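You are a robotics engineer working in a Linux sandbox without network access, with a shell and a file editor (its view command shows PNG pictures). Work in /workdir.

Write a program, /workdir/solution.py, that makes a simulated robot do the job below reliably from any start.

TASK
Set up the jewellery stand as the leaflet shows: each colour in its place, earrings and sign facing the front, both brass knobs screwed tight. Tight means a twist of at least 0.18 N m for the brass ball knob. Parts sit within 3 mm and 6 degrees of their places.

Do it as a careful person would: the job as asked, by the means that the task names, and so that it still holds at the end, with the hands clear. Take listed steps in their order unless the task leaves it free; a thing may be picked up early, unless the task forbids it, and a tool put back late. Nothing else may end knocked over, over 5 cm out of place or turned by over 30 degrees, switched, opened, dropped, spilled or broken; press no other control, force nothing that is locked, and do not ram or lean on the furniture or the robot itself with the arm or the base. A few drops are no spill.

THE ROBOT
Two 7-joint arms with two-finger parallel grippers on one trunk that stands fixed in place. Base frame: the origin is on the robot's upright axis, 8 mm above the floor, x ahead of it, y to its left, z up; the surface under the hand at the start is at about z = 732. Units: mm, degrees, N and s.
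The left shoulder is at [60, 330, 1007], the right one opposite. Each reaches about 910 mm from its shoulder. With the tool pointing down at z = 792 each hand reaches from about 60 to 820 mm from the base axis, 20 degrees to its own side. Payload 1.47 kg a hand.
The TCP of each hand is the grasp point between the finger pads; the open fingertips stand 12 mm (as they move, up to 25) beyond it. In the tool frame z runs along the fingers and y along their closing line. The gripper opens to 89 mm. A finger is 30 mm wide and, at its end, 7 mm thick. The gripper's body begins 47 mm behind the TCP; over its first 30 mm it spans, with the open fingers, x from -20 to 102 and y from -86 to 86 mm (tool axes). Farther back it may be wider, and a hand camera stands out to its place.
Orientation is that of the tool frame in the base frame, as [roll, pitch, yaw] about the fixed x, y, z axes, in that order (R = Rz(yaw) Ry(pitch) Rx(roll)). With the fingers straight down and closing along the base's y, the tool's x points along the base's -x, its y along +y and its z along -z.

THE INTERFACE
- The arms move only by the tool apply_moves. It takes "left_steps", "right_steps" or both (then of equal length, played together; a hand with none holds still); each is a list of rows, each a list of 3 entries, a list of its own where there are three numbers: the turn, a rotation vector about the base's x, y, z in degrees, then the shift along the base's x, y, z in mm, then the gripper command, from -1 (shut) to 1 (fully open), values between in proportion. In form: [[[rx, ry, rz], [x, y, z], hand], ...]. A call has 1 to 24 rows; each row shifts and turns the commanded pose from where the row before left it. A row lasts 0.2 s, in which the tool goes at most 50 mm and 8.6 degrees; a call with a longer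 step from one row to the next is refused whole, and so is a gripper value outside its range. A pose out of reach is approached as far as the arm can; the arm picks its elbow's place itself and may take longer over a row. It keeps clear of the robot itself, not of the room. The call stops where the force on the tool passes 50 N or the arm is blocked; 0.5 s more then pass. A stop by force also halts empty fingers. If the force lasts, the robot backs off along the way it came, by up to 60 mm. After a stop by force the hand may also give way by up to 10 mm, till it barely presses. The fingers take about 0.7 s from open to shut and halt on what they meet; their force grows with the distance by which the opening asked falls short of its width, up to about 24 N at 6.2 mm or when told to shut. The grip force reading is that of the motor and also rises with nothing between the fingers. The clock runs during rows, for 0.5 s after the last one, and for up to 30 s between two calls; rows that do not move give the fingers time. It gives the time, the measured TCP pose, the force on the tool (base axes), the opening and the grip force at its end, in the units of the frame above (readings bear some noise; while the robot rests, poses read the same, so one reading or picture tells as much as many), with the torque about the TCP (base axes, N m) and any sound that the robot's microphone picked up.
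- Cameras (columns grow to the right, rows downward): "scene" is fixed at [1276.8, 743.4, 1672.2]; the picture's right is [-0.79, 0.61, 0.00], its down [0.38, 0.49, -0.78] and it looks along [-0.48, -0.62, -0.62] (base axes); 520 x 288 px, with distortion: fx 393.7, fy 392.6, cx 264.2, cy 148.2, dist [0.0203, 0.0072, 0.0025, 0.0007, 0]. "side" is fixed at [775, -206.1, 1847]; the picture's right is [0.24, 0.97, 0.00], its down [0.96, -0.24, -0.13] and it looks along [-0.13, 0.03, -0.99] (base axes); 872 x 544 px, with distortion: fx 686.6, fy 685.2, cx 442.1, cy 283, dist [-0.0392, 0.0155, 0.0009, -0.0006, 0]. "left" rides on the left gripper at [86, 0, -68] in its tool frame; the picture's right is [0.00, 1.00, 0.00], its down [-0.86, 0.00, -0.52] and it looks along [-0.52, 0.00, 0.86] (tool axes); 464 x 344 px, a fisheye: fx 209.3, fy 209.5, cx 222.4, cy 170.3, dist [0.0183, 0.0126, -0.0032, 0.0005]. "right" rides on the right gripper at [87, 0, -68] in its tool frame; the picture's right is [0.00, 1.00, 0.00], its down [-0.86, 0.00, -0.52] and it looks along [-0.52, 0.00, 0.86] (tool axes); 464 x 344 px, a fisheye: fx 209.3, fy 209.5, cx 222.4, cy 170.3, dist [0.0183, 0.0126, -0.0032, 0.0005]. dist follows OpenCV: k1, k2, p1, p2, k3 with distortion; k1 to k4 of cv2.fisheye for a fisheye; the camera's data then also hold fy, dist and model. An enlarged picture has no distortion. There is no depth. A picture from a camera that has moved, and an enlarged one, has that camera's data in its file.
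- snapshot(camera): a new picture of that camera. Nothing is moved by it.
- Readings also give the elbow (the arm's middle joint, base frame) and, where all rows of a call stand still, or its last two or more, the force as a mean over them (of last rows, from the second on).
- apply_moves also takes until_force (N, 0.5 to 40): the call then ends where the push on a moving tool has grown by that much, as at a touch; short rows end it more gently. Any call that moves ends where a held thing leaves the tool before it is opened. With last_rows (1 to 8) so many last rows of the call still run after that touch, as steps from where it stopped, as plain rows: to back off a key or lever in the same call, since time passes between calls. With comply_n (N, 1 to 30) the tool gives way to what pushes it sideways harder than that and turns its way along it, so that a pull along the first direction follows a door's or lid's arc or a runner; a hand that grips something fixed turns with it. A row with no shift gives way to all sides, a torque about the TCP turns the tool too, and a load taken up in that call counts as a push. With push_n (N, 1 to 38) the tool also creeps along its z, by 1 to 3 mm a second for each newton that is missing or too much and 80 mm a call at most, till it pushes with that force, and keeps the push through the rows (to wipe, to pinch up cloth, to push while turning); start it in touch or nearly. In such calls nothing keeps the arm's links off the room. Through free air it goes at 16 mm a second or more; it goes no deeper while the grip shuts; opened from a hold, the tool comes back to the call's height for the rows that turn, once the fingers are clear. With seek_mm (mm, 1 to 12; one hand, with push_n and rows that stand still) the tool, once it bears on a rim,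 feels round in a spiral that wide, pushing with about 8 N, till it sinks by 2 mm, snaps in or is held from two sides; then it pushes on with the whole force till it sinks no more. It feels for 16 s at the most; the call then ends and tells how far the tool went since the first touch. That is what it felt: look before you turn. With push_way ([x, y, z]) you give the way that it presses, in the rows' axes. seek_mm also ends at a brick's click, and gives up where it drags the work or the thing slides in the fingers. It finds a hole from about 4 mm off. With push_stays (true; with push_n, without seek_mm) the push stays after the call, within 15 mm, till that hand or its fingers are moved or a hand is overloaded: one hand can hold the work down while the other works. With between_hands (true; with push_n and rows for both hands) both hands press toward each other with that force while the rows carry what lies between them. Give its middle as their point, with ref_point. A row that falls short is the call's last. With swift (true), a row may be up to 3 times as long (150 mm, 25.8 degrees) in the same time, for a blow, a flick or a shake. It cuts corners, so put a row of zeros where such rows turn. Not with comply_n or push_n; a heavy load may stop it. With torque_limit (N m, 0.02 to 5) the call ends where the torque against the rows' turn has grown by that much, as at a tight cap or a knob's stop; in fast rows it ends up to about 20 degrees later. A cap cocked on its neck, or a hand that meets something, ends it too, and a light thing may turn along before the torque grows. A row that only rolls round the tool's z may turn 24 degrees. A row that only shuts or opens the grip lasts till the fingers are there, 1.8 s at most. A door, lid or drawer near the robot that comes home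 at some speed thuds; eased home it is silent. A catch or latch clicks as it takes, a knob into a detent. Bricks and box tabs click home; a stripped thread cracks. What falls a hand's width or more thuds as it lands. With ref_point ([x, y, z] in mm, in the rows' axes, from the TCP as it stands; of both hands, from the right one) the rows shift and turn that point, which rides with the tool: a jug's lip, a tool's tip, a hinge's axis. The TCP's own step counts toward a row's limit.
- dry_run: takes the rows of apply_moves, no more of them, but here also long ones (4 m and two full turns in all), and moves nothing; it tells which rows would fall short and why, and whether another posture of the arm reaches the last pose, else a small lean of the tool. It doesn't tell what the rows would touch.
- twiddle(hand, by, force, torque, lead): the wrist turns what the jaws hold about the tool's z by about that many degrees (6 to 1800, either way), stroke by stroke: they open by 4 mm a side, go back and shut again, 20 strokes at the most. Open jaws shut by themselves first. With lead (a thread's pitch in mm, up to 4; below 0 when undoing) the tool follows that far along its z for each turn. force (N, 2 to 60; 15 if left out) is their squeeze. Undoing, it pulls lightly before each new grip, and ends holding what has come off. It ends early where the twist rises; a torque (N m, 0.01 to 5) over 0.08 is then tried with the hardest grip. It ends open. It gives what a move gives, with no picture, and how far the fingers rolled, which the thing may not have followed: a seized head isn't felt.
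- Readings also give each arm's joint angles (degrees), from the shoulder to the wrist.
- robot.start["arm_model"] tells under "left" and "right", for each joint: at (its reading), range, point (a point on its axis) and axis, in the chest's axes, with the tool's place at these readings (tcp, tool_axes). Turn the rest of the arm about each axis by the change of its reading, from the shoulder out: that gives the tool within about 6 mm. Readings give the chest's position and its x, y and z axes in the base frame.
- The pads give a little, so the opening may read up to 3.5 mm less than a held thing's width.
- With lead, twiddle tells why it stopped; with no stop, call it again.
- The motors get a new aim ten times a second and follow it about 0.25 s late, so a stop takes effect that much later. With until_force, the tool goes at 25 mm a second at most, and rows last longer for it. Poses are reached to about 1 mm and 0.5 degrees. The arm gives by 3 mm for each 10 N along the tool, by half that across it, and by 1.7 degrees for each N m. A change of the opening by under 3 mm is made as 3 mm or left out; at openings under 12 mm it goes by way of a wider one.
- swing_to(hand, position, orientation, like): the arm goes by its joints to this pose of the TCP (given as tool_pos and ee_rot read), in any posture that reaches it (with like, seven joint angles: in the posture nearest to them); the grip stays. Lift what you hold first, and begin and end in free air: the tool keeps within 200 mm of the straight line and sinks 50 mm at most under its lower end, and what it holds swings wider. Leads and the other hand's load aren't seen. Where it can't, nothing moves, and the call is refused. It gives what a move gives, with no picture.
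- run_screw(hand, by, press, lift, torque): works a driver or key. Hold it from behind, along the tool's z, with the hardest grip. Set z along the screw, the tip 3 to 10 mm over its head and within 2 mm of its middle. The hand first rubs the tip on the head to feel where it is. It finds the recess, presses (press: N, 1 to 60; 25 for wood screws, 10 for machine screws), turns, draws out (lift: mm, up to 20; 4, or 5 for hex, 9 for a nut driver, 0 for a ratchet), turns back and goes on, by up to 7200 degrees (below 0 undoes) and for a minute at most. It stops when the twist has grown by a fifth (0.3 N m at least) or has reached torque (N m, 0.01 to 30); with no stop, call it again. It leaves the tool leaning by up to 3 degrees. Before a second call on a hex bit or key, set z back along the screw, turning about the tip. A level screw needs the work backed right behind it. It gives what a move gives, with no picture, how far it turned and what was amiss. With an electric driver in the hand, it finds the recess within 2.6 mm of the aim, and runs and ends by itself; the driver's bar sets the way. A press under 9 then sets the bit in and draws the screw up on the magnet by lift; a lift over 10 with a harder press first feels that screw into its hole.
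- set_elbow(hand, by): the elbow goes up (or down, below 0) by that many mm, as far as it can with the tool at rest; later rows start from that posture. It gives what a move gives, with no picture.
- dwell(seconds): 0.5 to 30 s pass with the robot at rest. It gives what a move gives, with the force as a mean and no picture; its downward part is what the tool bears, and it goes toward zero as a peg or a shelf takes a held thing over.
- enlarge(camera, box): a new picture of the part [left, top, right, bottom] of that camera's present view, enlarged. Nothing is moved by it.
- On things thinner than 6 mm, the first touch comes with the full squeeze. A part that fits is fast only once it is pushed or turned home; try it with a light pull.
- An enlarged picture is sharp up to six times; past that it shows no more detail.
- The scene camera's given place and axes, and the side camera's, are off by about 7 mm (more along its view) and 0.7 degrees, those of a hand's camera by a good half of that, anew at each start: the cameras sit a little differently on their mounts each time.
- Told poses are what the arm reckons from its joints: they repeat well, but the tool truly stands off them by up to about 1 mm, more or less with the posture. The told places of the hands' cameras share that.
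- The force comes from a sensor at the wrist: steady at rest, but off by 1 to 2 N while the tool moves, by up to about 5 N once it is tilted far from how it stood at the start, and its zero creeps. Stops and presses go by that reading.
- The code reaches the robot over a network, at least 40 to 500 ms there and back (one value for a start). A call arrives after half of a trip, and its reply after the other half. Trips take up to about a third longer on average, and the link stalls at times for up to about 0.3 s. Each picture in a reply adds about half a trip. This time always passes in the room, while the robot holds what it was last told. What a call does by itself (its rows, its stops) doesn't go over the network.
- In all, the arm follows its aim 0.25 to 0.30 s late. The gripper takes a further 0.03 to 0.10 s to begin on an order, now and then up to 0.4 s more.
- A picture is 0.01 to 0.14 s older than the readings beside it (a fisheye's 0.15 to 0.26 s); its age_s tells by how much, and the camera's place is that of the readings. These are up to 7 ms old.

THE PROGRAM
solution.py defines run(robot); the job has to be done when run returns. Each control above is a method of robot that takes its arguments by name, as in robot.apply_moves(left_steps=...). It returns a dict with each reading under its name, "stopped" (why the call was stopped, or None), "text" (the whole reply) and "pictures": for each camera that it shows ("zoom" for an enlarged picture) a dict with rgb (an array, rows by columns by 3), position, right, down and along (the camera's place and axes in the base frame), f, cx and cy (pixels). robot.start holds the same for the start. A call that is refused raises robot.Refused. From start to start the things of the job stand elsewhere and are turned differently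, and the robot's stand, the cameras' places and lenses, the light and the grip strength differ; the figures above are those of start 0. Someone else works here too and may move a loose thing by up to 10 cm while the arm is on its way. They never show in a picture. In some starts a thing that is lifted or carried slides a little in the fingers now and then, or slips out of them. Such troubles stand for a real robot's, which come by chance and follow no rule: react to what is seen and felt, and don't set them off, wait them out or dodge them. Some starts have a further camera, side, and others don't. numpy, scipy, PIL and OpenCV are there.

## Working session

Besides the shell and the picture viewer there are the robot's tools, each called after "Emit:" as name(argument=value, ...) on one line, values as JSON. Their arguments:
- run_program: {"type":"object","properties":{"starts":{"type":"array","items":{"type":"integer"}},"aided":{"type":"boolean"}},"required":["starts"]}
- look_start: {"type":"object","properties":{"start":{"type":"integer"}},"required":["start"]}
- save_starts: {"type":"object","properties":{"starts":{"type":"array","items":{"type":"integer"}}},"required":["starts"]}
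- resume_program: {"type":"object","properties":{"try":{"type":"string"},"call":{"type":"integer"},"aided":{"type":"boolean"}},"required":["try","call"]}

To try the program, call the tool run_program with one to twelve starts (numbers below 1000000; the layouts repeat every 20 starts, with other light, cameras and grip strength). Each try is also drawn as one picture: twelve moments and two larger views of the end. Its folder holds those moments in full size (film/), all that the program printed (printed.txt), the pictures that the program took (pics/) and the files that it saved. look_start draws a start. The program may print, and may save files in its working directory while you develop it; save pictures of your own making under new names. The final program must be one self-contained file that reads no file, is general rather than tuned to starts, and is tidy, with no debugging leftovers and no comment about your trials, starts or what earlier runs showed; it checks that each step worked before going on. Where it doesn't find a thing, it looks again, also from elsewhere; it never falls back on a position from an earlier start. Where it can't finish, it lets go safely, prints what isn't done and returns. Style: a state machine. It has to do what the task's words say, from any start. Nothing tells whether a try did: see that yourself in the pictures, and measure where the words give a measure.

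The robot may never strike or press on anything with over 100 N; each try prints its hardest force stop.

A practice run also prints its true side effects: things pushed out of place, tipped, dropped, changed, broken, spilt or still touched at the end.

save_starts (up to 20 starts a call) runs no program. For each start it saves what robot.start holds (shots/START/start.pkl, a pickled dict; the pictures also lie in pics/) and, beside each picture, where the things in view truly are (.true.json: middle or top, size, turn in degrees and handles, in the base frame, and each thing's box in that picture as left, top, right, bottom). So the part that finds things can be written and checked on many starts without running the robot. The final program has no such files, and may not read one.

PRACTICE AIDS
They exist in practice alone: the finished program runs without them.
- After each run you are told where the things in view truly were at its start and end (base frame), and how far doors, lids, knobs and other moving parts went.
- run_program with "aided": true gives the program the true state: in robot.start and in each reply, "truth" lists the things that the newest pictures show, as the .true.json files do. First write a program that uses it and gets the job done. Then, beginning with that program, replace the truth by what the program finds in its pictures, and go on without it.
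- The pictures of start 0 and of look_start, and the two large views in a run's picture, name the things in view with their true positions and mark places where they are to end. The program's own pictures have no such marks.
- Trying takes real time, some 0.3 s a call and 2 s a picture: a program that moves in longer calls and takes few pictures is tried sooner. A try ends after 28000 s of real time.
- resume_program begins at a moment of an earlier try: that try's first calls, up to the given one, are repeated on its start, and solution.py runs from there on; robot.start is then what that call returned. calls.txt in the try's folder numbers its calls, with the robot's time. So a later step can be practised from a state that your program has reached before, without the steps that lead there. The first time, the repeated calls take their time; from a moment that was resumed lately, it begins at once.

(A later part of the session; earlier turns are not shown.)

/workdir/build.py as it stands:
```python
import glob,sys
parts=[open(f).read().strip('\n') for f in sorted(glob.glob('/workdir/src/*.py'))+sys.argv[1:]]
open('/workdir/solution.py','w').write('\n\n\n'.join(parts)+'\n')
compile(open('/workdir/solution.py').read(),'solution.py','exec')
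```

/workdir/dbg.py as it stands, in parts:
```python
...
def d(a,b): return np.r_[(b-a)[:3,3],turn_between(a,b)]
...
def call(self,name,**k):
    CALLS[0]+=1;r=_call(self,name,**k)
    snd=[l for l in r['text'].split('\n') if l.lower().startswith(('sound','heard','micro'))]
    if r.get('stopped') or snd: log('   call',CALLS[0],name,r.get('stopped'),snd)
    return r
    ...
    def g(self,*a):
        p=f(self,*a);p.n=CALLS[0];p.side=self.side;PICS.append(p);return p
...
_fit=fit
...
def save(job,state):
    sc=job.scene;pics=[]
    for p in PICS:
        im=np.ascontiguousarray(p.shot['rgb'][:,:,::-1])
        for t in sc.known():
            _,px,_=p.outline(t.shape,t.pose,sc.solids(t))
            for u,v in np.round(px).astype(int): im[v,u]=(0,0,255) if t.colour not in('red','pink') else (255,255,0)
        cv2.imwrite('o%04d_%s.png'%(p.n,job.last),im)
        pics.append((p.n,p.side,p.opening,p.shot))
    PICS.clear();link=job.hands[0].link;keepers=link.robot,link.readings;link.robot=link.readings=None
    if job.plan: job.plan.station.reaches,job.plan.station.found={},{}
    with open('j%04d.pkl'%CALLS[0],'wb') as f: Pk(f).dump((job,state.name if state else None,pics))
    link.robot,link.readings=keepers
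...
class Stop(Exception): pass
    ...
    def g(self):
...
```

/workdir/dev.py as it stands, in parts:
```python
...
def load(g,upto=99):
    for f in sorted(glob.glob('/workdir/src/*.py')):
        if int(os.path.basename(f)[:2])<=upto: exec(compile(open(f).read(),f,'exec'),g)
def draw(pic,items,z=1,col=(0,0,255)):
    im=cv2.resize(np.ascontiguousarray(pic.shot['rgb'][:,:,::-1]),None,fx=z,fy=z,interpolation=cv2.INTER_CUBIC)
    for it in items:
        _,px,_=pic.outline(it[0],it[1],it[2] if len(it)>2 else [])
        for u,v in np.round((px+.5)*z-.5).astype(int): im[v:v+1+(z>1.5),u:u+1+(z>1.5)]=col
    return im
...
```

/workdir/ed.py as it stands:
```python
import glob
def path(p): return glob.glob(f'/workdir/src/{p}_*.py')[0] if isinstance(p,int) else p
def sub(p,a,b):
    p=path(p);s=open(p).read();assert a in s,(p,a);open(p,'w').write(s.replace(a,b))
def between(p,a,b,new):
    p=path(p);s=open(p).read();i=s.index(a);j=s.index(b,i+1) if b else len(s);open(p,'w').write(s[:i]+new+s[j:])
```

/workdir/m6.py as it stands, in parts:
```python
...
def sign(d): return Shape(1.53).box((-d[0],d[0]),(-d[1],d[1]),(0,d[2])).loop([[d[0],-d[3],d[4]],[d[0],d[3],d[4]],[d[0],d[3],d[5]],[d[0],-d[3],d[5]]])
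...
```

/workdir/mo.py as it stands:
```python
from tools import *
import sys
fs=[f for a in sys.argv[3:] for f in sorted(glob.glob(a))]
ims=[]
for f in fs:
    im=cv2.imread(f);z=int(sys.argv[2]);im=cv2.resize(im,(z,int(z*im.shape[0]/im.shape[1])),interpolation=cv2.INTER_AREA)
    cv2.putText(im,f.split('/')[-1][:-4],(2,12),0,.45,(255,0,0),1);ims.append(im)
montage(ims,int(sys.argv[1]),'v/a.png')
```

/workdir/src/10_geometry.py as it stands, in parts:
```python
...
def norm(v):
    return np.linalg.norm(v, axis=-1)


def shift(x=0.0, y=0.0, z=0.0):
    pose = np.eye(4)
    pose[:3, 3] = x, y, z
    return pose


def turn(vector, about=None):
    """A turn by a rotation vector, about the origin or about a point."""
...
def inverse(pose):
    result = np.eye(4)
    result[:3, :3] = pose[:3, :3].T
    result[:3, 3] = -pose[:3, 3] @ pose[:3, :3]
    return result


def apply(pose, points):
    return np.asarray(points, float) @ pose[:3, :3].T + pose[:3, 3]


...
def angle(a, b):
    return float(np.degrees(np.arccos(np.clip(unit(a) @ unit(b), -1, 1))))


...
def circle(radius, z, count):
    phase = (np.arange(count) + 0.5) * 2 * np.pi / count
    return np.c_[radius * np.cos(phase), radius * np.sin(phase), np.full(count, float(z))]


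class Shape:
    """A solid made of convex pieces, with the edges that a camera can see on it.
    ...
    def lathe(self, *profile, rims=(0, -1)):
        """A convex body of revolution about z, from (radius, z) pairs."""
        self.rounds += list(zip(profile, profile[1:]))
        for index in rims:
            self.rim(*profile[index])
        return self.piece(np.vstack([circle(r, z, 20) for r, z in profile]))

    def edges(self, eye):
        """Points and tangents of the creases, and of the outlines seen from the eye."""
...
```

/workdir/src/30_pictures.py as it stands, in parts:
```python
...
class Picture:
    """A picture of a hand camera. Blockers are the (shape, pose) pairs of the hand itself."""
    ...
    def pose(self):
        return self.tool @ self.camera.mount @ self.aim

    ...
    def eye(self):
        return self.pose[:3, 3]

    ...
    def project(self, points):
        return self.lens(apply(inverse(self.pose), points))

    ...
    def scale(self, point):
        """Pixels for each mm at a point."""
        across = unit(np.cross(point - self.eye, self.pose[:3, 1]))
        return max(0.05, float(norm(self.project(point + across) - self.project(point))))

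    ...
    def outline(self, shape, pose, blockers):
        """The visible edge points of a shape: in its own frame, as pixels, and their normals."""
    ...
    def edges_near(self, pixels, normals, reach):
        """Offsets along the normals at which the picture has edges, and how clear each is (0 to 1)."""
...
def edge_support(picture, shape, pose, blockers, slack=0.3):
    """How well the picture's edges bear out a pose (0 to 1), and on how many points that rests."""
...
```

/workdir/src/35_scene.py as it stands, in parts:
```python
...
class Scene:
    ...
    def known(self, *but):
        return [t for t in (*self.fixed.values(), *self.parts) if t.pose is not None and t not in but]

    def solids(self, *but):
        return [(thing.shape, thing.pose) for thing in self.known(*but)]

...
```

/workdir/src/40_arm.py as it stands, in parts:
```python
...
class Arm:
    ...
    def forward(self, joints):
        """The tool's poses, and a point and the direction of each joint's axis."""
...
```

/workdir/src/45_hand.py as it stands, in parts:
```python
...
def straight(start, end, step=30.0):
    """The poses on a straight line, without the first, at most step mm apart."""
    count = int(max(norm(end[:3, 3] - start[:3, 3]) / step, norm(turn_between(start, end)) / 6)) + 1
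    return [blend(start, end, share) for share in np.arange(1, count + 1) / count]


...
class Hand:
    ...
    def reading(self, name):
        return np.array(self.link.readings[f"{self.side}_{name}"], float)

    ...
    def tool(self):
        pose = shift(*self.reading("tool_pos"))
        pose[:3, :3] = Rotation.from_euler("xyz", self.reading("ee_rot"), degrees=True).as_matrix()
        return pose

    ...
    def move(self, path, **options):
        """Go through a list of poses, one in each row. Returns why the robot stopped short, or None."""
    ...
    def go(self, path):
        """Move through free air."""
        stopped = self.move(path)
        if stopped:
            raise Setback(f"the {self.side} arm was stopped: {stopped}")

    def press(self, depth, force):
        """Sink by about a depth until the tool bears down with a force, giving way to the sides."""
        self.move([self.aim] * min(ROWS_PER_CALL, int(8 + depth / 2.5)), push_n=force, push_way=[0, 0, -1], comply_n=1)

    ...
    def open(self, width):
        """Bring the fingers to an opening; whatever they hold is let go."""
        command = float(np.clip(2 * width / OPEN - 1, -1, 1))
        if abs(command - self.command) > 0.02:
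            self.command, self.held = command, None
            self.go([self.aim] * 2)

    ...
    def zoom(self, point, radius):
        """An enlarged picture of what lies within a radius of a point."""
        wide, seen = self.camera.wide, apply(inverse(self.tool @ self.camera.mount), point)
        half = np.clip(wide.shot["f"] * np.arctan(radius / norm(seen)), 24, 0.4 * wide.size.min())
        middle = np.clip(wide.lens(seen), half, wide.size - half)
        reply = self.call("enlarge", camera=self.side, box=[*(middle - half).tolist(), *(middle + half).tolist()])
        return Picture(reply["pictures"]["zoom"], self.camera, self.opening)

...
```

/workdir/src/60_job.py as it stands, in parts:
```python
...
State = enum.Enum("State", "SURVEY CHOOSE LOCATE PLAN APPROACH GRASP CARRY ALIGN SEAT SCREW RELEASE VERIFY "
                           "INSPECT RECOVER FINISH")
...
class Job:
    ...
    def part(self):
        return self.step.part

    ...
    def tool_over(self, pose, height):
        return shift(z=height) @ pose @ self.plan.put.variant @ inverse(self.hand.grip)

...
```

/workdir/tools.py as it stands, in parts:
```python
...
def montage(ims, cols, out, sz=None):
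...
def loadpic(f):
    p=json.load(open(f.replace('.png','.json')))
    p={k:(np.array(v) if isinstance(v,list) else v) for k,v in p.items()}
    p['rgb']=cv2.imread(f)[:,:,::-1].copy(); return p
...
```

View /workdir/v/a.png

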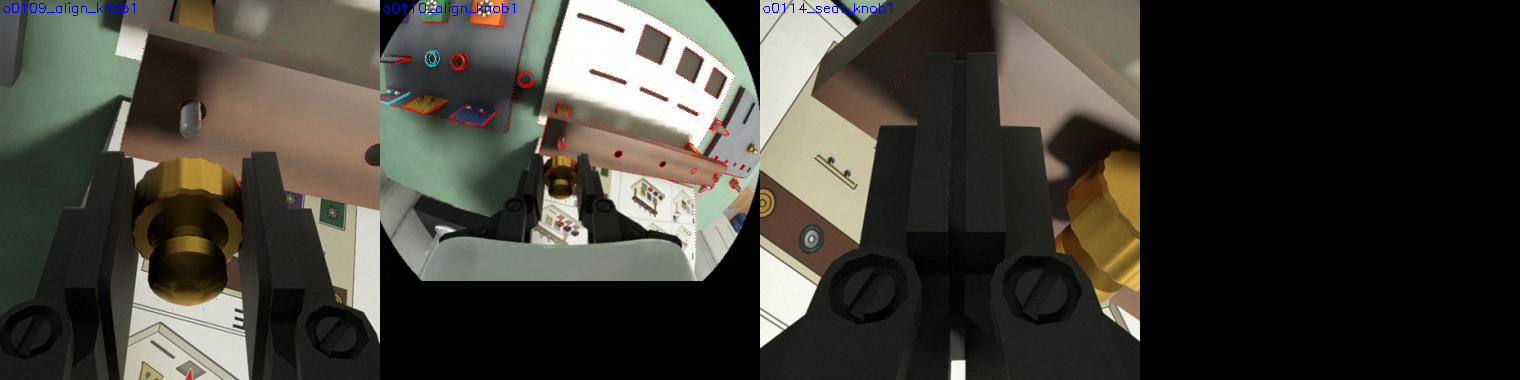

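```bash
cd /workdir && cat > x.py <<'E'
STOP=lambda job,name:name=='seat'
RESUME=('019_start0',110)
def AFTER(job):
    h=job.hand;part=job.part;sc=job.scene;link=h.link
    q=h.reading('joint angles');print(q,h.arm.range[6])
    sg=np.sign(h.arm.forward(q[None])[2][0,6]@h.tool[:3,2]);back=-155-sg*q[6]
    job.target=job.target@turn(-back*Z)
    h.go([h.aim@turn(a*Z) for a in np.linspace(0,back,int(abs(back)/20)+2)[1:]]);print(h.reading('joint angles'))
    above = job.tool_over(job.target, job.entry + 2.5)
    h.go(straight(h.aim, above, 7) + [above]);h.zoom(part.middle,25);h.press(4,6)
    def rep(t): print(t,CALLS,(part.pose-job.target)[:3,3],'%.1f'%angle(part.pose[:3,2],Z),h.reading('force'),h.reading('wrist_torque')*100,h.opening)
    rep('seat');h.zoom(part.middle,25);save(job,None)
    for i in range(7):
        r=h.call('apply_moves',right_steps=[[[0,0,-7.3],[0,0,0],-1]]*6,push_n=6,push_way=[0,0,-1],ref_point=(part.pose-h.tool)[:3,3].tolist());rep(r['stopped'])
    h.zoom(part.middle,25);save(job,None)
    print(h.move([shift(z=z)@h.aim for z in(1,2,3,4,5)],until_force=10));rep('pull')
E
python3 build.py dbg.py x.py
```

```text
(no output)
```

Emit:
resume_program(try="019_start0", call=110)

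```text
start 0: the program ran to its end; ended at 284 s after 14 calls; force stops 0; side effects: jw knob0 is still touched; picture: runs/020_start0/film.png
truly, at the start (base frame, mm): cream display plinth middle [666.0, -87.0, 744.0], turned 88.0 degrees; square brass post middle [579.0, -564.0, 790.0], turned 88.0 degrees; square brass post middle [581.0, -504.0, 790.0], turned 88.0 degrees; walnut bridge middle [711.0, -453.0, 762.0], turned 88.0 degrees; grey ring cone middle [517.0, -538.0, 758.0], turned -50.0 degrees; wide gold ring middle [648.0, 195.0, 752.0], turned 88.0 degrees; pink earring card middle [590.0, 333.0, 769.0], turned 88.0 degrees; green brooch pad middle [724.0, 241.0, 759.0], turned 88.0 degrees; grey ring cone middle [653.0, -263.0, 758.0], turned -92.0 degrees; wide red ring middle [650.0, 247.0, 752.0], turned 88.0 degrees; blue earring card middle [584.0, 157.0, 769.0], turned 88.0 degrees; purple brooch pad middle [727.0, 326.0, 759.0], turned 88.0 degrees; grey ring cone middle [491.0, -395.0, 742.0], turned 37.0 degrees; wide teal ring middle [632.0, 96.0, 736.0], turned 16.0 degrees; yellow earring card middle [587.0, 245.0, 769.0], turned 88.0 degrees; orange brooch pad middle [721.0, 156.0, 759.0], turned 88.0 degrees
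truly, at the end (base frame, mm): cream display plinth middle [667.0, -87.0, 744.0], turned 88.0 degrees; square brass post middle [605.0, 36.0, 796.0], turned 86.0 degrees; square brass post middle [596.0, -207.0, 796.0], turned 88.0 degrees; walnut bridge middle [602.0, -86.0, 834.0], turned -92.0 degrees; grey ring cone middle [517.0, -538.0, 758.0], turned -50.0 degrees; wide gold ring middle [648.0, 195.0, 752.0], turned 88.0 degrees; pink earring card middle [590.0, 333.0, 769.0], turned 88.0 degrees; green brooch pad middle [724.0, 241.0, 759.0], turned 88.0 degrees; grey ring cone middle [653.0, -263.0, 758.0], turned -92.0 degrees; wide red ring middle [650.0, 247.0, 752.0], turned 88.0 degrees; blue earring card middle [584.0, 157.0, 769.0], turned 88.0 degrees; purple brooch pad middle [727.0, 326.0, 759.0], turned 88.0 degrees; grey ring cone middle [491.0, -395.0, 742.0], turned 37.0 degrees; wide teal ring middle [632.0, 96.0, 736.0], turned 16.0 degrees; yellow earring card middle [587.0, 245.0, 769.0], turned 88.0 degrees; orange brooch pad middle [721.0, 156.0, 759.0], turned 88.0 degrees
[34.4 41.5 -0.5 67.8  0.3 70.8 20.6] [-175.  175.]
[  17.1   45.2   28.2   66.1  -20.3   73.8 -144.8]
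seat [114] [1.1 0.4 3.8] 0.2 [-0.4 -0.2  4.9] [-1. -1.  1.] 24.7
None [116] [ 1.3 -0.4  3.7] 0.3 [-0.6 -1.5  5. ] [-17.  13.   3.] 24.7
None [117] [ 0.4 -0.3  3.4] 0.1 [-1.9 -1.5  6.1] [-16.  23.   3.] 24.7
None [118] [0.5 1.2 3.1] 0.3 [-1.3 -0.9  4.8] [-7.  8.  3.] 24.7
None [119] [1.2 0.6 2.9] 0.3 [-0.5 -0.1  4.8] [2. 1. 4.] 24.7
None [120] [1.  0.3 2.8] 0.4 [-1.  -0.5  4.7] [-11.   2.   4.] 24.7
None [121] [0.9 0.2 2.6] 0.2 [-0.6 -0.4  4.7] [-7.  3.  3.] 24.7
None [122] [0.8 0.6 2.1] 0.4 [-0.8 -0.5  4.8] [-7.  4.  3.] 24.7
None
pull [124] [0.7 0.1 2.2] 0.3 [ 0.6  0.5 -1.6] [ 7. -9.  2.] 24.7
real 43 s, cpu 1 s
```

```bash
cd /workdir && python3 mo.py 3 464 'runs/020_start0/o0*'; cat runs/020_start0/log.txt; tail -3 runs/020_start0/calls.txt
```

```text
122 281.9 s apply_moves
123 282.2 s enlarge
124 284.2 s apply_moves
```

View /workdir/v/a.png

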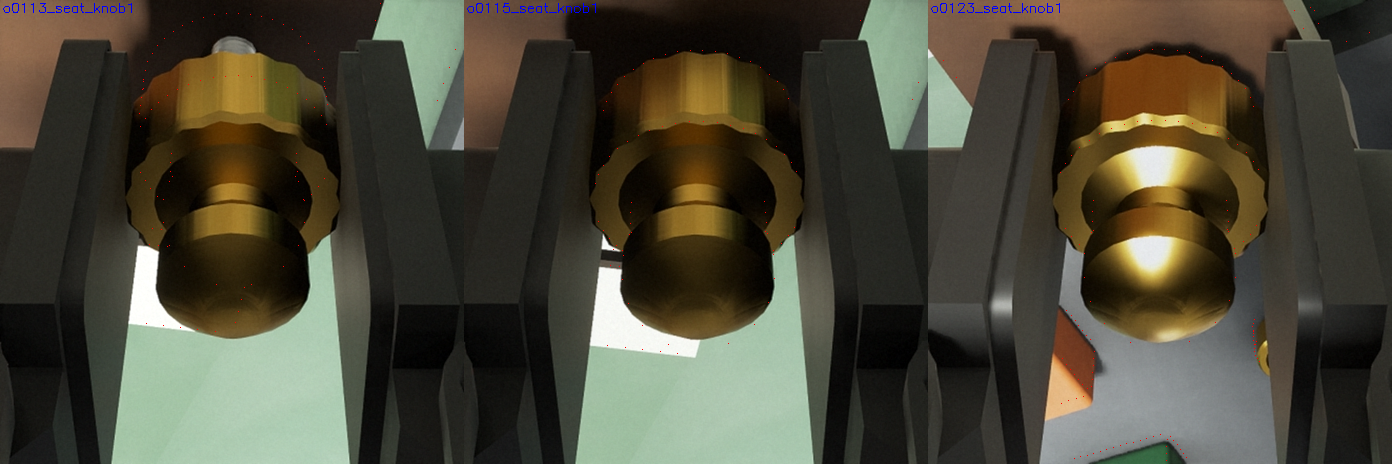

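```bash
cd /workdir && cat > x.py <<'E'
STOP=lambda job,name:name=='seat'
RESUME=('019_start0',110)
def AFTER(job):
    h=job.hand;part=job.part;sc=job.scene;link=h.link
    def rep(t): print(t,(part.pose-job.target)[:3,3],h.reading('force'),end=' ')
    for off in [(x,0) for x in(-2,-1.4,-.8,-.3,.3,.8,1.4,2)]+[(-.5,y) for y in(-1.6,-.8,0,.8,1.6)]:
        above = shift(*off)@job.tool_over(job.target, 11)
        h.go(straight(h.aim, above, 7) + [above]);rep(off)
        h.press(5,3);rep('press')
        h.move([shift(z=z)@h.aim for z in(1,2,4,6,8,10,12)]);rep('up12');print()
    h.zoom(part.middle,25);save(job,None)
E
python3 build.py dbg.py x.py
```

```text
(no output)
```

Emit:
resume_program(try="019_start0", call=110)

```text
start 0: the program ran to its end; ended at 344 s after 40 calls; force stops 0; side effects: jw knob0 is still touched; picture: runs/021_start0/film.png
truly, at the start (base frame, mm): cream display plinth middle [666.0, -87.0, 744.0], turned 88.0 degrees; square brass post middle [579.0, -564.0, 790.0], turned 88.0 degrees; square brass post middle [581.0, -504.0, 790.0], turned 88.0 degrees; walnut bridge middle [711.0, -453.0, 762.0], turned 88.0 degrees; grey ring cone middle [517.0, -538.0, 758.0], turned -50.0 degrees; wide gold ring middle [648.0, 195.0, 752.0], turned 88.0 degrees; pink earring card middle [590.0, 333.0, 769.0], turned 88.0 degrees; green brooch pad middle [724.0, 241.0, 759.0], turned 88.0 degrees; grey ring cone middle [653.0, -263.0, 758.0], turned -92.0 degrees; wide red ring middle [650.0, 247.0, 752.0], turned 88.0 degrees; blue earring card middle [584.0, 157.0, 769.0], turned 88.0 degrees; purple brooch pad middle [727.0, 326.0, 759.0], turned 88.0 degrees; grey ring cone middle [491.0, -395.0, 742.0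], turned 37.0 degrees; wide teal ring middle [632.0, 96.0, 736.0], turned 16.0 degrees; yellow earring card middle [587.0, 245.0, 769.0], turned 88.0 degrees; orange brooch pad middle [721.0, 156.0, 759.0], turned 88.0 degrees
truly, at the end (base frame, mm): cream display plinth middle [667.0, -87.0, 744.0], turned 88.0 degrees; square brass post middle [605.0, 38.0, 807.0], turned 89.0 degrees; square brass post middle [596.0, -207.0, 796.0], turned 88.0 degrees; walnut bridge middle [602.0, -85.0, 839.0], turned -92.0 degrees; grey ring cone middle [517.0, -538.0, 758.0], turned -50.0 degrees; wide gold ring middle [648.0, 195.0, 752.0], turned 88.0 degrees; pink earring card middle [590.0, 333.0, 769.0], turned 88.0 degrees; green brooch pad middle [724.0, 241.0, 759.0], turned 88.0 degrees; grey ring cone middle [653.0, -263.0, 758.0], turned -92.0 degrees; wide red ring middle [650.0, 247.0, 752.0], turned 88.0 degrees; blue earring card middle [584.0, 157.0, 769.0], turned 88.0 degrees; purple brooch pad middle [727.0, 326.0, 759.0], turned 88.0 degrees; grey ring cone middle [491.0, -395.0, 742.0], turned 37.0 degrees; wide teal ring middle [632.0, 96.0, 736.0], turned 16.0 degrees; yellow earring card middle [587.0, 245.0, 769.0], turned 88.0 degrees; orange brooch pad middle [721.0, 156.0, 759.0], turned 88.0 degrees
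(-2, 0) [-1.8 -0.  10.5] [ 0.1 -0.1 -0.4] press [-1.   0.2  3.6] [-0.5 -0.4  3.3] up12 [-1.7 -0.1 13.9] [ 0.1  0.2 -1.8] 
(-1.4, 0) [-1.9  0.3  9.9] [ 0.   0.7 -1.8] press [-1.6  0.2  3.6] [-0.3  0.2  3.2] up12 [-2.2 -0.3 13.4] [-0.1  0.4 -2.1] 
(-0.8, 0) [-0.7  0.3 11.1] [-1.   0.3 -1.8] press [-0.5  0.7  3.8] [-0.8  0.8  2.4] up12 [-0.4  0.4 14.5] [-0.1  0.2 -1.1] 
(-0.3, 0) [-0.7 -0.5  9.8] [-0.6  0.8 -1.6] press [-0.8  0.3  3.6] [-0.4  1.7  2.2] up12 [ 0.  -1.  15.3] [-0.1  0.8 -0.8] 
(0.3, 0) [0.3 0.3 9.5] [-0.6  0.9 -1.4] press [-0.3  0.2  3.7] [0.2 0.8 2.1] up12 [-0.3  0.  13.9] [-0.4  0.5 -2. ] 
(0.8, 0) [ 0.8  0.1 10. ] [-1.   1.1 -2.4] press [0.9 0.6 3.9] [-0.5  0.1  2.4] up12 [ 0.7  0.8 13.8] [ 0.1  0.2 -2.1] 
(1.4, 0) [ 1.2 -0.4 11.1] [-0.9  1.4 -0.8] press [0.7 0.7 3.9] [-1.   0.1  3.2] up12 [ 1.1  0.3 13.3] [-0.3  0.9 -2.5] 
(2, 0) [ 1.8 -0.1 10.6] [-0.4  1.8 -1.6] press [1.9 0.  3.9] [0.3 1.5 1.7] up12 [ 1.6 -0.1 14.3] [-0.4  0.1 -2.1] 
(-0.5, -1.6) [-0.7 -1.3  9.8] [ 0.1  1.2 -2.3] press [-0.9 -0.8  3.7] [0.1 1.8 1.9] up12 [-0.5 -0.8 14.2] [-0.1  2.  -2.7] 
(-0.5, -0.8) [-0.3 -1.6 10.5] [-0.4  1.9 -2.4] press [-0.8 -0.4  3.6] [0.1 2.  2. ] up12 [-1.1 -0.8 13.8] [-0.4  0.8 -2.4] 
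(-0.5, 0) [-0.6 -0.7 10.4] [-0.7  0.4 -1.7] press [-0.6 -0.2  3.8] [-0.5  0.   2.4] up12 [-0.4 -0.8 14.7] [ 0.   0.  -1.9] 
(-0.5, 0.8) [-0.1  0.1 10.5] [ 0.3 -0.9 -1.9] press [-0.3 -0.1  3.9] [-0.2 -0.5  2.5] up12 [-0.3 -0.  14.7] [ 0.  -0.2 -1.7] 
(-0.5, 1.6) [-0.3  2.   9.6] [-0.1 -1.1 -1.6] press [-0.7  1.7  4. ] [ 0.  -0.9  2.5] up12 [-0.7  1.3 14.4] [ 0.  -0.3 -1.7] 
real 138 s, cpu 0 s
```

```bash
cd /workdir
cat > x.py <<'E'
STOP=lambda job,name:name=='seat'
RESUME=('019_start0',110)
def AFTER(job):
    h=job.hand;part=job.part;sc=job.scene;link=h.link
    job.target=shift(-1)@job.target
    above = job.tool_over(job.target, 11)
    h.go(straight(h.aim, above, 7) + [above]);h.press(4,4);T=job.tool_over(job.target,0)
    print('seat',CALLS,d(T,h.tool),h.reading('force'));save(job,State.SCREW)
    for i in range(5):
        t0=time.time();r=link.call('twiddle',hand=h.side,by=400,force=20,torque=.25,lead=1.5);h.held=None
        print(d(T,h.tool),[l for l in r['text'].split('\n') if not l.startswith(('left','right','chest'))],h.opening,h.reading('joint angles'),'%.0f'%(time.time()-t0))
        pic=h.zoom(part.middle,30);part.pose=_fit([pic],part.shape,part.pose,[],4,3,1,1);print('knob',apply(inverse(job.target),part.pose[:3,3]))
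        save(job,None)
E
python3 build.py dbg.py x.py
```

```text
(no output)
```

Emit:
resume_program(try="019_start0", call=110)

```text
start 0: the program ran to its end; ended at 420 s after 12 calls; force stops 0; side effects: none; picture: runs/022_start0/film.png
truly, at the start (base frame, mm): cream display plinth middle [666.0, -87.0, 744.0], turned 88.0 degrees; square brass post middle [579.0, -564.0, 790.0], turned 88.0 degrees; square brass post middle [581.0, -504.0, 790.0], turned 88.0 degrees; walnut bridge middle [711.0, -453.0, 762.0], turned 88.0 degrees; grey ring cone middle [517.0, -538.0, 758.0], turned -50.0 degrees; wide gold ring middle [648.0, 195.0, 752.0], turned 88.0 degrees; pink earring card middle [590.0, 333.0, 769.0], turned 88.0 degrees; green brooch pad middle [724.0, 241.0, 759.0], turned 88.0 degrees; grey ring cone middle [653.0, -263.0, 758.0], turned -92.0 degrees; wide red ring middle [650.0, 247.0, 752.0], turned 88.0 degrees; blue earring card middle [584.0, 157.0, 769.0], turned 88.0 degrees; purple brooch pad middle [727.0, 326.0, 759.0], turned 88.0 degrees; grey ring cone middle [491.0, -395.0, 742.0], turned 37.0 degrees; wide teal ring middle [632.0, 96.0, 736.0], turned 16.0 degrees; yellow earring card middle [587.0, 245.0, 769.0], turned 88.0 degrees; orange brooch pad middle [721.0, 156.0, 759.0], turned 88.0 degrees
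truly, at the end (base frame, mm): cream display plinth middle [667.0, -87.0, 744.0], turned 88.0 degrees; square brass post middle [605.0, 37.0, 796.0], turned 86.0 degrees; square brass post middle [596.0, -208.0, 796.0], turned 88.0 degrees; walnut bridge middle [602.0, -85.0, 834.0], turned -92.0 degrees; grey ring cone middle [517.0, -538.0, 758.0], turned -50.0 degrees; wide gold ring middle [648.0, 195.0, 752.0], turned 88.0 degrees; pink earring card middle [590.0, 333.0, 769.0], turned 88.0 degrees; green brooch pad middle [724.0, 241.0, 759.0], turned 88.0 degrees; grey ring cone middle [653.0, -263.0, 758.0], turned -92.0 degrees; wide red ring middle [650.0, 247.0, 752.0], turned 88.0 degrees; blue earring card middle [584.0, 157.0, 769.0], turned 88.0 degrees; purple brooch pad middle [727.0, 326.0, 759.0], turned 88.0 degrees; grey ring cone middle [491.0, -395.0, 742.0], turned 37.0 degrees; wide teal ring middle [632.0, 96.0, 736.0], turned 16.0 degrees; yellow earring card middle [587.0, 245.0, 769.0], turned 88.0 degrees; orange brooch pad middle [721.0, 156.0, 759.0], turned 88.0 degrees
seat [112] [ 0.4  0.1  3.6  0.1 -0.3  0.1] [-0.4  0.1  2.8]
[ -0.1   0.7   3.   -0.5  -0.8 -40. ] ['time: 293.1', 'fingers rolled: 400.0', 'strokes: 4'] 38.5 [36.7 44.5 -4.1 68.   2.8 68.8 59.5] 43
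knob [-0.2  0.5  3.5]
[ -0.2   0.7   1.8  -1.8  -1.3 -80.5] ['time: 323.0', 'fingers rolled: 400.0', 'strokes: 4'] 38.0 [40.  45.4 -9.5 66.9  6.8 70.  98.2] 39
knob [-0.2  0.2  2.5]
[  -0.7    0.7    0.8   -2.6   -1.7 -120.3] ['time: 351.9', 'fingers rolled: 400.0', 'strokes: 3'] 38.5 [ 43.5  46.1 -15.5  66.9  11.8  70.3 135.5] 38
knob [-0.  -0.4  2.1]
[ 0.4  1.2  0.8  0.   0.6 19.4] ['time: 389.2', 'fingers rolled: 400.0', 'strokes: 4'] 38.5 [28.2 45.6  9.7 66.9 -7.8 69.8  5.3] 44
knob [-0.  -0.2  0.7]
[  0.3   1.5   0.   -1.3  -0.1 -20.5] ['time: 419.1', 'fingers rolled: 400.0', 'strokes: 4'] 38.5 [32.8 45.9  2.6 65.9 -2.8 70.6 42.9] 48
knob [-0.4 -0.1 -1.1]
real 224 s, cpu 1 s
```

```bash
cd /workdir && cat > x.py <<'E'
STOP=lambda job,name:name=='screw'
RESUME=('022_start0',112)
def AFTER(job):
    h=job.hand;part=job.part;sc=job.scene;link=h.link
    T=job.tool_over(job.target,0);A=h.aim;tot=0
    def rep(t): print(CALLS[0],tot,d(T,h.tool),h.reading('force'),h.reading('wrist_torque')*100,h.opening,h.reading('joint angles')[[2,6]],(t or '')[:90])
    def arc(a,b,step,z0=0,z1=0):
        n=int(np.ceil(abs(b-a)/step));return [A@turn(x*Z)@shift(z=z) for x,z in zip(np.linspace(a,b,n+1)[1:],np.linspace(z0,z1,n+1)[1:])]
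    a=0;z=0
    for i in range(10):
        st=h.move(arc(a,120,23),torque_limit=.12);tot+=120-a;rep(st)
        if st: break
        h.open(36);A=shift(z=-.6)@A;h.go(arc(120,120.1,1)+arc(120,-170,23));h.open(0);a=-170
    save(job,State.SCREW)
    for i in range(8):
        A=h.aim;st=h.move(arc(0,5,2));tot+=5;rep(st)
        if abs(h.reading('wrist_torque')[2])>.4: break
    h.open(36);h.zoom(part.middle,30);save(job,None)
E
python3 build.py dbg.py x.py
```

```text
(no output)
```

Emit:
resume_program(try="022_start0", call=112)

```text
start 0: the program ran to its end; ended at 366 s after 43 calls; force stops 0; side effects: none; picture: runs/023_start0/film.png
truly, at the start (base frame, mm): cream display plinth middle [666.0, -87.0, 744.0], turned 88.0 degrees; square brass post middle [579.0, -564.0, 790.0], turned 88.0 degrees; square brass post middle [581.0, -504.0, 790.0], turned 88.0 degrees; walnut bridge middle [711.0, -453.0, 762.0], turned 88.0 degrees; grey ring cone middle [517.0, -538.0, 758.0], turned -50.0 degrees; wide gold ring middle [648.0, 195.0, 752.0], turned 88.0 degrees; pink earring card middle [590.0, 333.0, 769.0], turned 88.0 degrees; green brooch pad middle [724.0, 241.0, 759.0], turned 88.0 degrees; grey ring cone middle [653.0, -263.0, 758.0], turned -92.0 degrees; wide red ring middle [650.0, 247.0, 752.0], turned 88.0 degrees; blue earring card middle [584.0, 157.0, 769.0], turned 88.0 degrees; purple brooch pad middle [727.0, 326.0, 759.0], turned 88.0 degrees; grey ring cone middle [491.0, -395.0, 742.0], turned 37.0 degrees; wide teal ring middle [632.0, 96.0, 736.0], turned 16.0 degrees; yellow earring card middle [587.0, 245.0, 769.0], turned 88.0 degrees; orange brooch pad middle [721.0, 156.0, 759.0], turned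 88.0 degrees
truly, at the end (base frame, mm): cream display plinth middle [667.0, -87.0, 744.0], turned 88.0 degrees; square brass post middle [605.0, 37.0, 796.0], turned 86.0 degrees; square brass post middle [596.0, -207.0, 796.0], turned 88.0 degrees; walnut bridge middle [601.0, -86.0, 834.0], turned -93.0 degrees; grey ring cone middle [517.0, -538.0, 758.0], turned -50.0 degrees; wide gold ring middle [648.0, 195.0, 752.0], turned 88.0 degrees; pink earring card middle [590.0, 333.0, 769.0], turned 88.0 degrees; green brooch pad middle [724.0, 241.0, 759.0], turned 88.0 degrees; grey ring cone middle [653.0, -263.0, 758.0], turned -92.0 degrees; wide red ring middle [650.0, 247.0, 752.0], turned 88.0 degrees; blue earring card middle [584.0, 157.0, 769.0], turned 88.0 degrees; purple brooch pad middle [727.0, 326.0, 759.0], turned 88.0 degrees; grey ring cone middle [491.0, -395.0, 742.0], turned 37.0 degrees; wide teal ring middle [632.0, 96.0, 736.0], turned 16.0 degrees; yellow earring card middle [587.0, 245.0, 769.0], turned 88.0 degrees; orange brooch pad middle [721.0, 156.0, 759.0], turned 88.0 degrees
113 120 [  -0.1    0.3    3.4   -1.4   -1.9 -119.8] [-1.3 -0.2  3.1] [ 0. 16.  3.] 24.7 [-21.1 132.9] 
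117 410 [   0.8    0.1    1.9   -1.8   -1.7 -120. ] [-1.5  0.8 -1.4] [12. 21.  2.] 24.7 [-19.1 133.7] 
121 700 [  -0.3    0.6    1.9   -1.4   -2.1 -119.6] [-0.4  0.4  0. ] [7. 6. 2.] 24.7 [-19.5 133.4] 
125 990 [   0.1    0.3    1.6   -1.7   -2.  -119.6] [ 0.   0.9 -0.2] [12.  5.  1.] 24.7 [-19.7 133.3] 
129 1280 [  -0.1   -0.     1.2   -1.8   -2.1 -119.8] [-1.3  0.7  0. ] [ 9. 19.  2.] 24.7 [-20.5 133.2] 
133 1570 [   0.    -0.3    0.4   -1.6   -1.8 -119.6] [-1.4  0.9 -0.3] [11. 13.  3.] 24.7 [-18.8 133.4] 
137 1860 [  -0.2    0.7   -0.8   -1.6   -2.4 -120. ] [-1.7 -0.1  0.1] [-3. 19.  2.] 24.7 [-19.5 134. ] 
141 2150 [  -0.4    1.    -1.1   -1.3   -2.3 -120. ] [-0.4  2.2  0. ] [4. 5. 6.] 24.7 [-19.7 133.8] 
145 2440 [  0.7  -0.6  -0.9   1.8   2.  135.1] [ 0.  -0.3  0. ] [-1.  0.  0.] 24.7 [  26.2 -104.3] stopped in row 4 (right hand): the torque grew by the amount asked; the commanded pose is 
146 2445 [  0.5  -0.7  -0.9   1.9   1.7 130.8] [-0.2 -0.4  0.2] [ 2. -1. 30.] 24.7 [  25.5 -100.2] 
147 2450 [  0.2  -0.7  -1.    2.1   1.6 125.8] [-0.4 -0.4  0. ] [ 3. -1. 28.] 25.2 [ 24.8 -95.7] 
148 2455 [  0.4  -1.   -1.    1.7   1.8 120.5] [-0.3 -0.8  0.1] [ 8.  0. 22.] 25.5 [ 23.7 -90.6] 
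149 2460 [  0.2  -0.9  -1.    1.9   1.6 115.3] [-0.2 -0.5 -0.1] [ 4.  0. 17.] 26.0 [ 22.9 -85.8] 
150 2465 [  0.6  -0.9  -1.1   1.9   1.5 110.3] [-0.2 -0.7 -0.1] [ 1.  1. 10.] 26.0 [ 22.  -81.3] 
151 2470 [  0.4  -0.9  -1.    1.6   1.4 105.1] [-0.2 -0.1 -0.2] [ 2. -2.  4.] 25.5 [ 21.  -76.2] 
152 2475 [ 0.5 -1.  -1.   1.6  1.2 99.9] [ 0.1 -0.2 -0.1] [ 3.  1. -2.] 24.7 [ 20.2 -71.4] 
153 2480 [ 0.1 -0.6 -1.1  1.6  1.1 95.7] [-0.2 -0.1 -0.1] [ 3. -1. 22.] 24.7 [ 19.5 -67.5] 
real 155 s, cpu 0 s
```

```bash
cd /workdir
cat >> dev.py <<'E'
def jobat(g,run,n):
    class Un(pickle.Unpickler):
        def persistent_load(self,k): return g[k]
    f=[f for f in sorted(glob.glob(f'/workdir/runs/{run}/j*.pkl')) if int(f[-8:-4])>=n][0]
    job,state,pics=Un(open(f,'rb')).load();cam={h.side:h.camera for h in job.hands}
    return job,{k:g['Picture'](shot,cam[side],w) for k,side,w,shot in pics}
def d(a,b): return np.r_[(b-a)[:3,3],Rot.from_matrix(b[:3,:3]@a[:3,:3].T).as_rotvec(degrees=True)]
E
cat > m1.py <<'E'
from dev import *
load(globals())
job,P=jobat(globals(),'020_start0',123);p=P[123];k=job.part
print(inverse(p.tool)@k.pose)
# unwrap: picture on the plane through the knob's axis and the camera, and across it
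im=cv2.resize(p.shot['rgb'][:,:,::-1],None,fx=3,fy=3,interpolation=cv2.INTER_CUBIC).copy()
W=p.tool@shift(*(inverse(p.tool)@k.pose)[:3,3])@turn(180*X)
for r,z in((12.4,0),(12.4,11),(11.7,12),(8.7,12),(4,16),(8,22),(8,25),(6,28.5),(2.5,30)):
    for u,v in (p.project(apply(W,circle(r,z,90)))+.5)*3: cv2.circle(im,(int(u),int(v)),1,(255,0,0) if z not in(12,25,30) else (0,0,255),-1)
cv2.imwrite('v/a.png',im[60:1120,300:1100])
E
python3 m1.py
```

```text
[[ 0.97 -0.26 -0.02 -0.91]
 [-0.26 -0.97  0.01 -0.17]
 [-0.02 -0.01 -1.   27.51]
 [ 0.    0.    0.    1.  ]]
```

View /workdir/v/a.png

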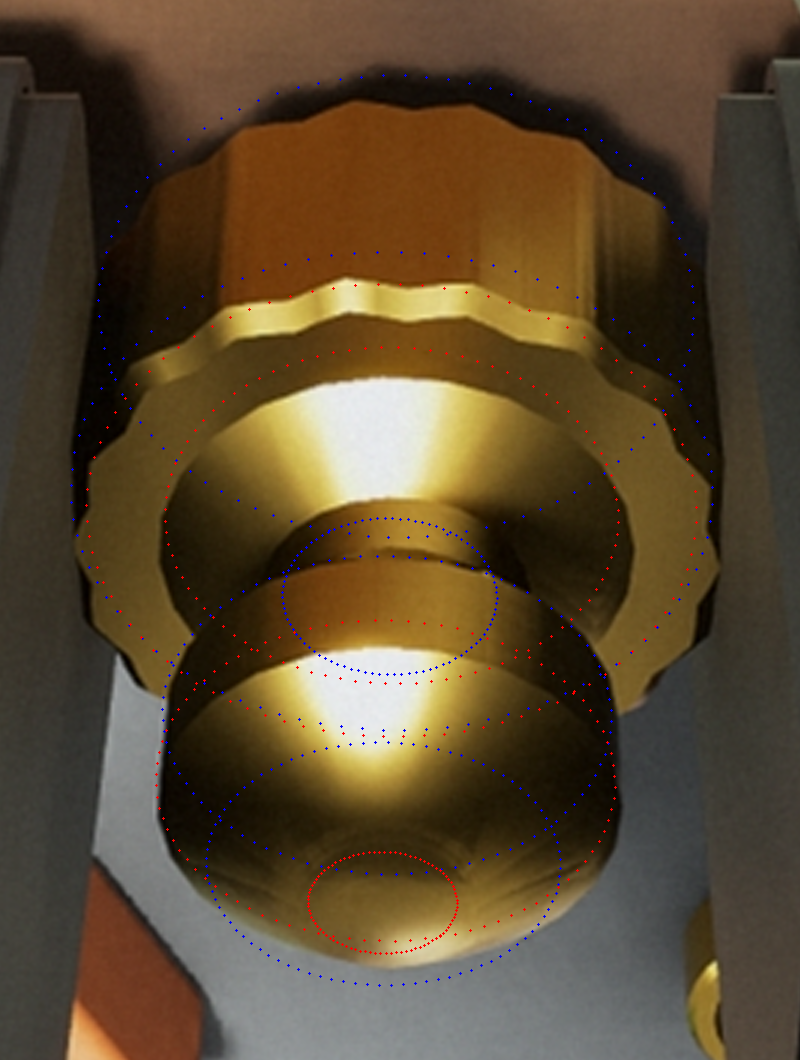

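```bash
cd /workdir && cat > dims.py <<'E'
from dev import *
load(globals())
def refine(make,p0,sp,obs,out='v/a.png',rise=.3,tilt=.3):
    """obs: (picture, pose, blockers); each gets its own offset"""
    names=list(p0);n=len(names);x=np.r_[[p0[k] for k in names],np.zeros(6*len(obs))];x0=x.copy()
    S=np.r_[[sp.get(k,1.) for k in names],[2,2,rise,tilt,tilt,2]*len(obs)]
    sh=lambda x:make(**dict(zip(names,x[:n])))
    po=lambda x,i:shift(*x[n+6*i:][:3])@turn(x[n+6*i+3:][:3],obs[i][1][:3,3])@obs[i][1]
    for w in (1.2,.8,.6,.4,.4,.3,.3,.3):
        H=np.diag(S**-2.);g=-(x-x0)*S**-2.;shapes=[sh(x)]+[sh(x+1e-4*np.eye(len(x))[j]) for j in range(n)]
        for i,(p,_,bl) in enumerate(obs):
            W=po(x,i);eye=apply(inverse(W),p.eye);pts,px,nr=p.outline(shapes[0],W,bl)
            if not len(pts): continue
            allp=shapes[0].edges(eye)[0];idx=[norm(allp-q).argmin() for q in pts];s=p.scale(W[:3,3])
            off,cl=p.edges_near(px,nr,max(1.5,w*s));tr=cl*np.exp(-.5*(off/(.5*max(1.5,w*s)))**2);b=np.arange(len(px)),tr.argmax(1)
            J=np.zeros((len(px),len(x)))
            for j in range(n):
                e=shapes[j+1].edges(eye)[0]
                if len(e)==len(allp): J[:,j]=((p.project(apply(W,e[idx]))-px)*nr).sum(1)/1e-4
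            for j in range(n+6*i,n+6*i+6): J[:,j]=((p.project(apply(po(x+1e-3*np.eye(len(x))[j],i),pts))-px)*nr).sum(1)/1e-3
            H+=(J.T*tr[b])@J;g+=(J.T*tr[b])@off[b]
        x=x+np.linalg.solve(H,g)
    print({k:round(v,2) for k,v in zip(names,x.tolist())})
    for i,(p,_,bl) in enumerate(obs): print(x[n+6*i:][:6],'%.2f'%edge_support(p,sh(x),po(x,i),bl)[0])
    ims=[]
    for i,(p,_,bl) in enumerate(obs):
        c=p.project(apply(po(x,i),sh(x).middle));r=p.scale(po(x,i)[:3,3])*sh(x).radius*1.05;z=200/r
        im=cv2.copyMakeBorder(draw(p,[(sh(x),po(x,i),bl)],z),400,400,400,400,0);u,v=(c*z).astype(int)+200;ims.append(im[v:v+400,u:u+400])
    montage(ims[:8],4,out)
def seen(run,n,kind=None):
    job,P=jobat(globals(),run,n);t=job.part
    if kind: t=min([t for t in job.scene.known() if t.kind==kind],key=lambda u:norm(u.middle-t.middle))
    return P[n],t.pose,job.scene.solids(t)
E
cat > m1.py <<'E'
from dims import *
def knob(r0,z1,r2,z2,r3,r4,z4,r5,z5,z6,r7,z7):
    return Shape(1.).lathe((r0-.6,0),(r0,.8),(r0,z1),(r2,z2),rims=(1,2,3)).lathe((r3,z2),(r4,z4)).lathe((r4,z4),(r4,17),rims=()).lathe((5,17),(r5,z5),(r5,z6),(r7,z7),(1,30),rims=(1,2))
R='019_start0';ns=[int(f[-21:-17]) for f in sorted(glob.glob(f'runs/{R}/o*locate_knob1.png'))]
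obs=[seen(R,n) for n in ns+[104,109]];obs[2]=(obs[2][0],shift(-1)@obs[2][1],obs[2][2])
o=seen('020_start0',123);obs.append((o[0],shift(z=1.5)@o[1],o[2]))
refine(knob,dict(r0=12.2,z1=11.2,r2=11.6,z2=12,r3=8.8,r4=5,z4=14.5,r5=8,z5=20.5,z6=25,r7=5.3,z7=28.5),{},obs,rise=.2)
E
export OMP_NUM_THREADS=1 OPENBLAS_NUM_THREADS=1; python3 m1.py
```

```text
Traceback (most recent call last):
  File "/workdir/m1.py", line 5, in <module>
    obs=[seen(R,n) for n in ns+[104,109]];obs[2]=(obs[2][0],shift(-1)@obs[2][1],obs[2][2])
         ~~~~^^^^^
  File "/workdir/dims.py", line 33, in seen
    return P[n],t.pose,job.scene.solids(t)
           ~^^^
KeyError: 99
```

View /workdir/v/a.png

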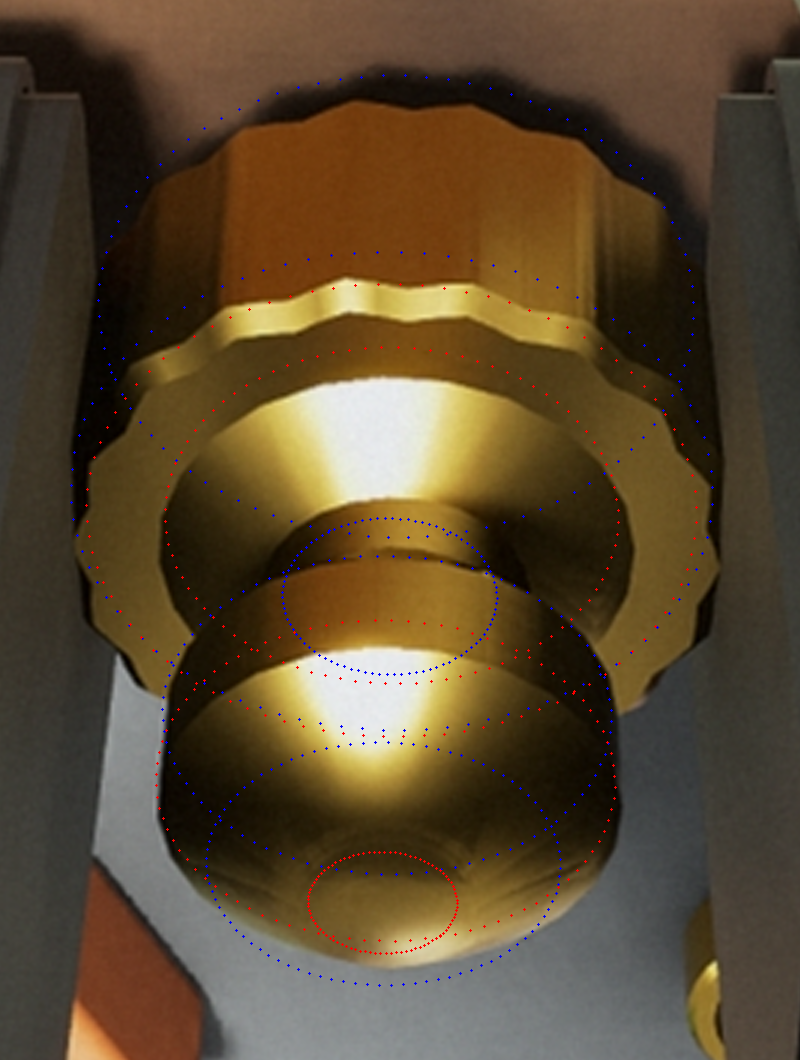

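```bash
cd /workdir && python3 - <<'E'
from ed import *
sub('dbg.py',"    PICS.clear();link","    PICS.clear();OLD.setdefault(CALLS[0],[]).extend(pics);pics=OLD[CALLS[0]];link")
sub('dbg.py',"PICS=[]\n","PICS=[];OLD={}\n")
sub('m1.py',"obs=[seen(R,n) for n in ns+[104,109]];obs[2]=(obs[2][0],shift(-1)@obs[2][1],obs[2][2])","obs=[seen(R,n) for n in [104,109]]+[seen('022_start0',n) for n in (114,118,122)];obs[0]=(obs[0][0],shift(-1)@obs[0][1],obs[0][2])")
sub('m1.py',"refine(","job,_=jobat(globals(),R,104)\nfs=sorted(glob.glob(f'runs/{R}/pics/*zoom.png'))\nobs+=[(Picture(loadpic(f),job.hands[1].camera),obs[0][1],[]) for f in fs[-8:-6]]\nrefine(")
E
export OMP_NUM_THREADS=1 OPENBLAS_NUM_THREADS=1; python3 m1.py
```

```text
{'r0': 12.66, 'z1': 11.31, 'r2': 12.03, 'z2': 12.38, 'r3': 8.99, 'r4': 5.03, 'z4': 14.39, 'r5': 8.02, 'z5': 20.38, 'z6': 24.42, 'r7': 4.39, 'z7': 27.39}
[-0.09 -0.07  0.43 -0.01 -0.61  0.1 ] 0.82
[-0.09 -0.12  0.18 -0.19 -0.14 -0.22] 0.79
[-0.36 -0.09 -0.08 -0.59  0.17  0.04] 0.84
[-0.15  0.77 -0.57  0.38  0.79  0.42] 0.83
[-0.25 -0.09  0.05 -0.32  0.1  -0.03] 0.83
[-0.3  -0.13 -0.04  0.43  0.88  0.03] 0.88
[ 0.57 -1.23 -0.05  0.14 -0.37 -0.08] 0.71
[ 0.73 -0.49  0.   -0.01 -0.17  0.04] 0.83
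```

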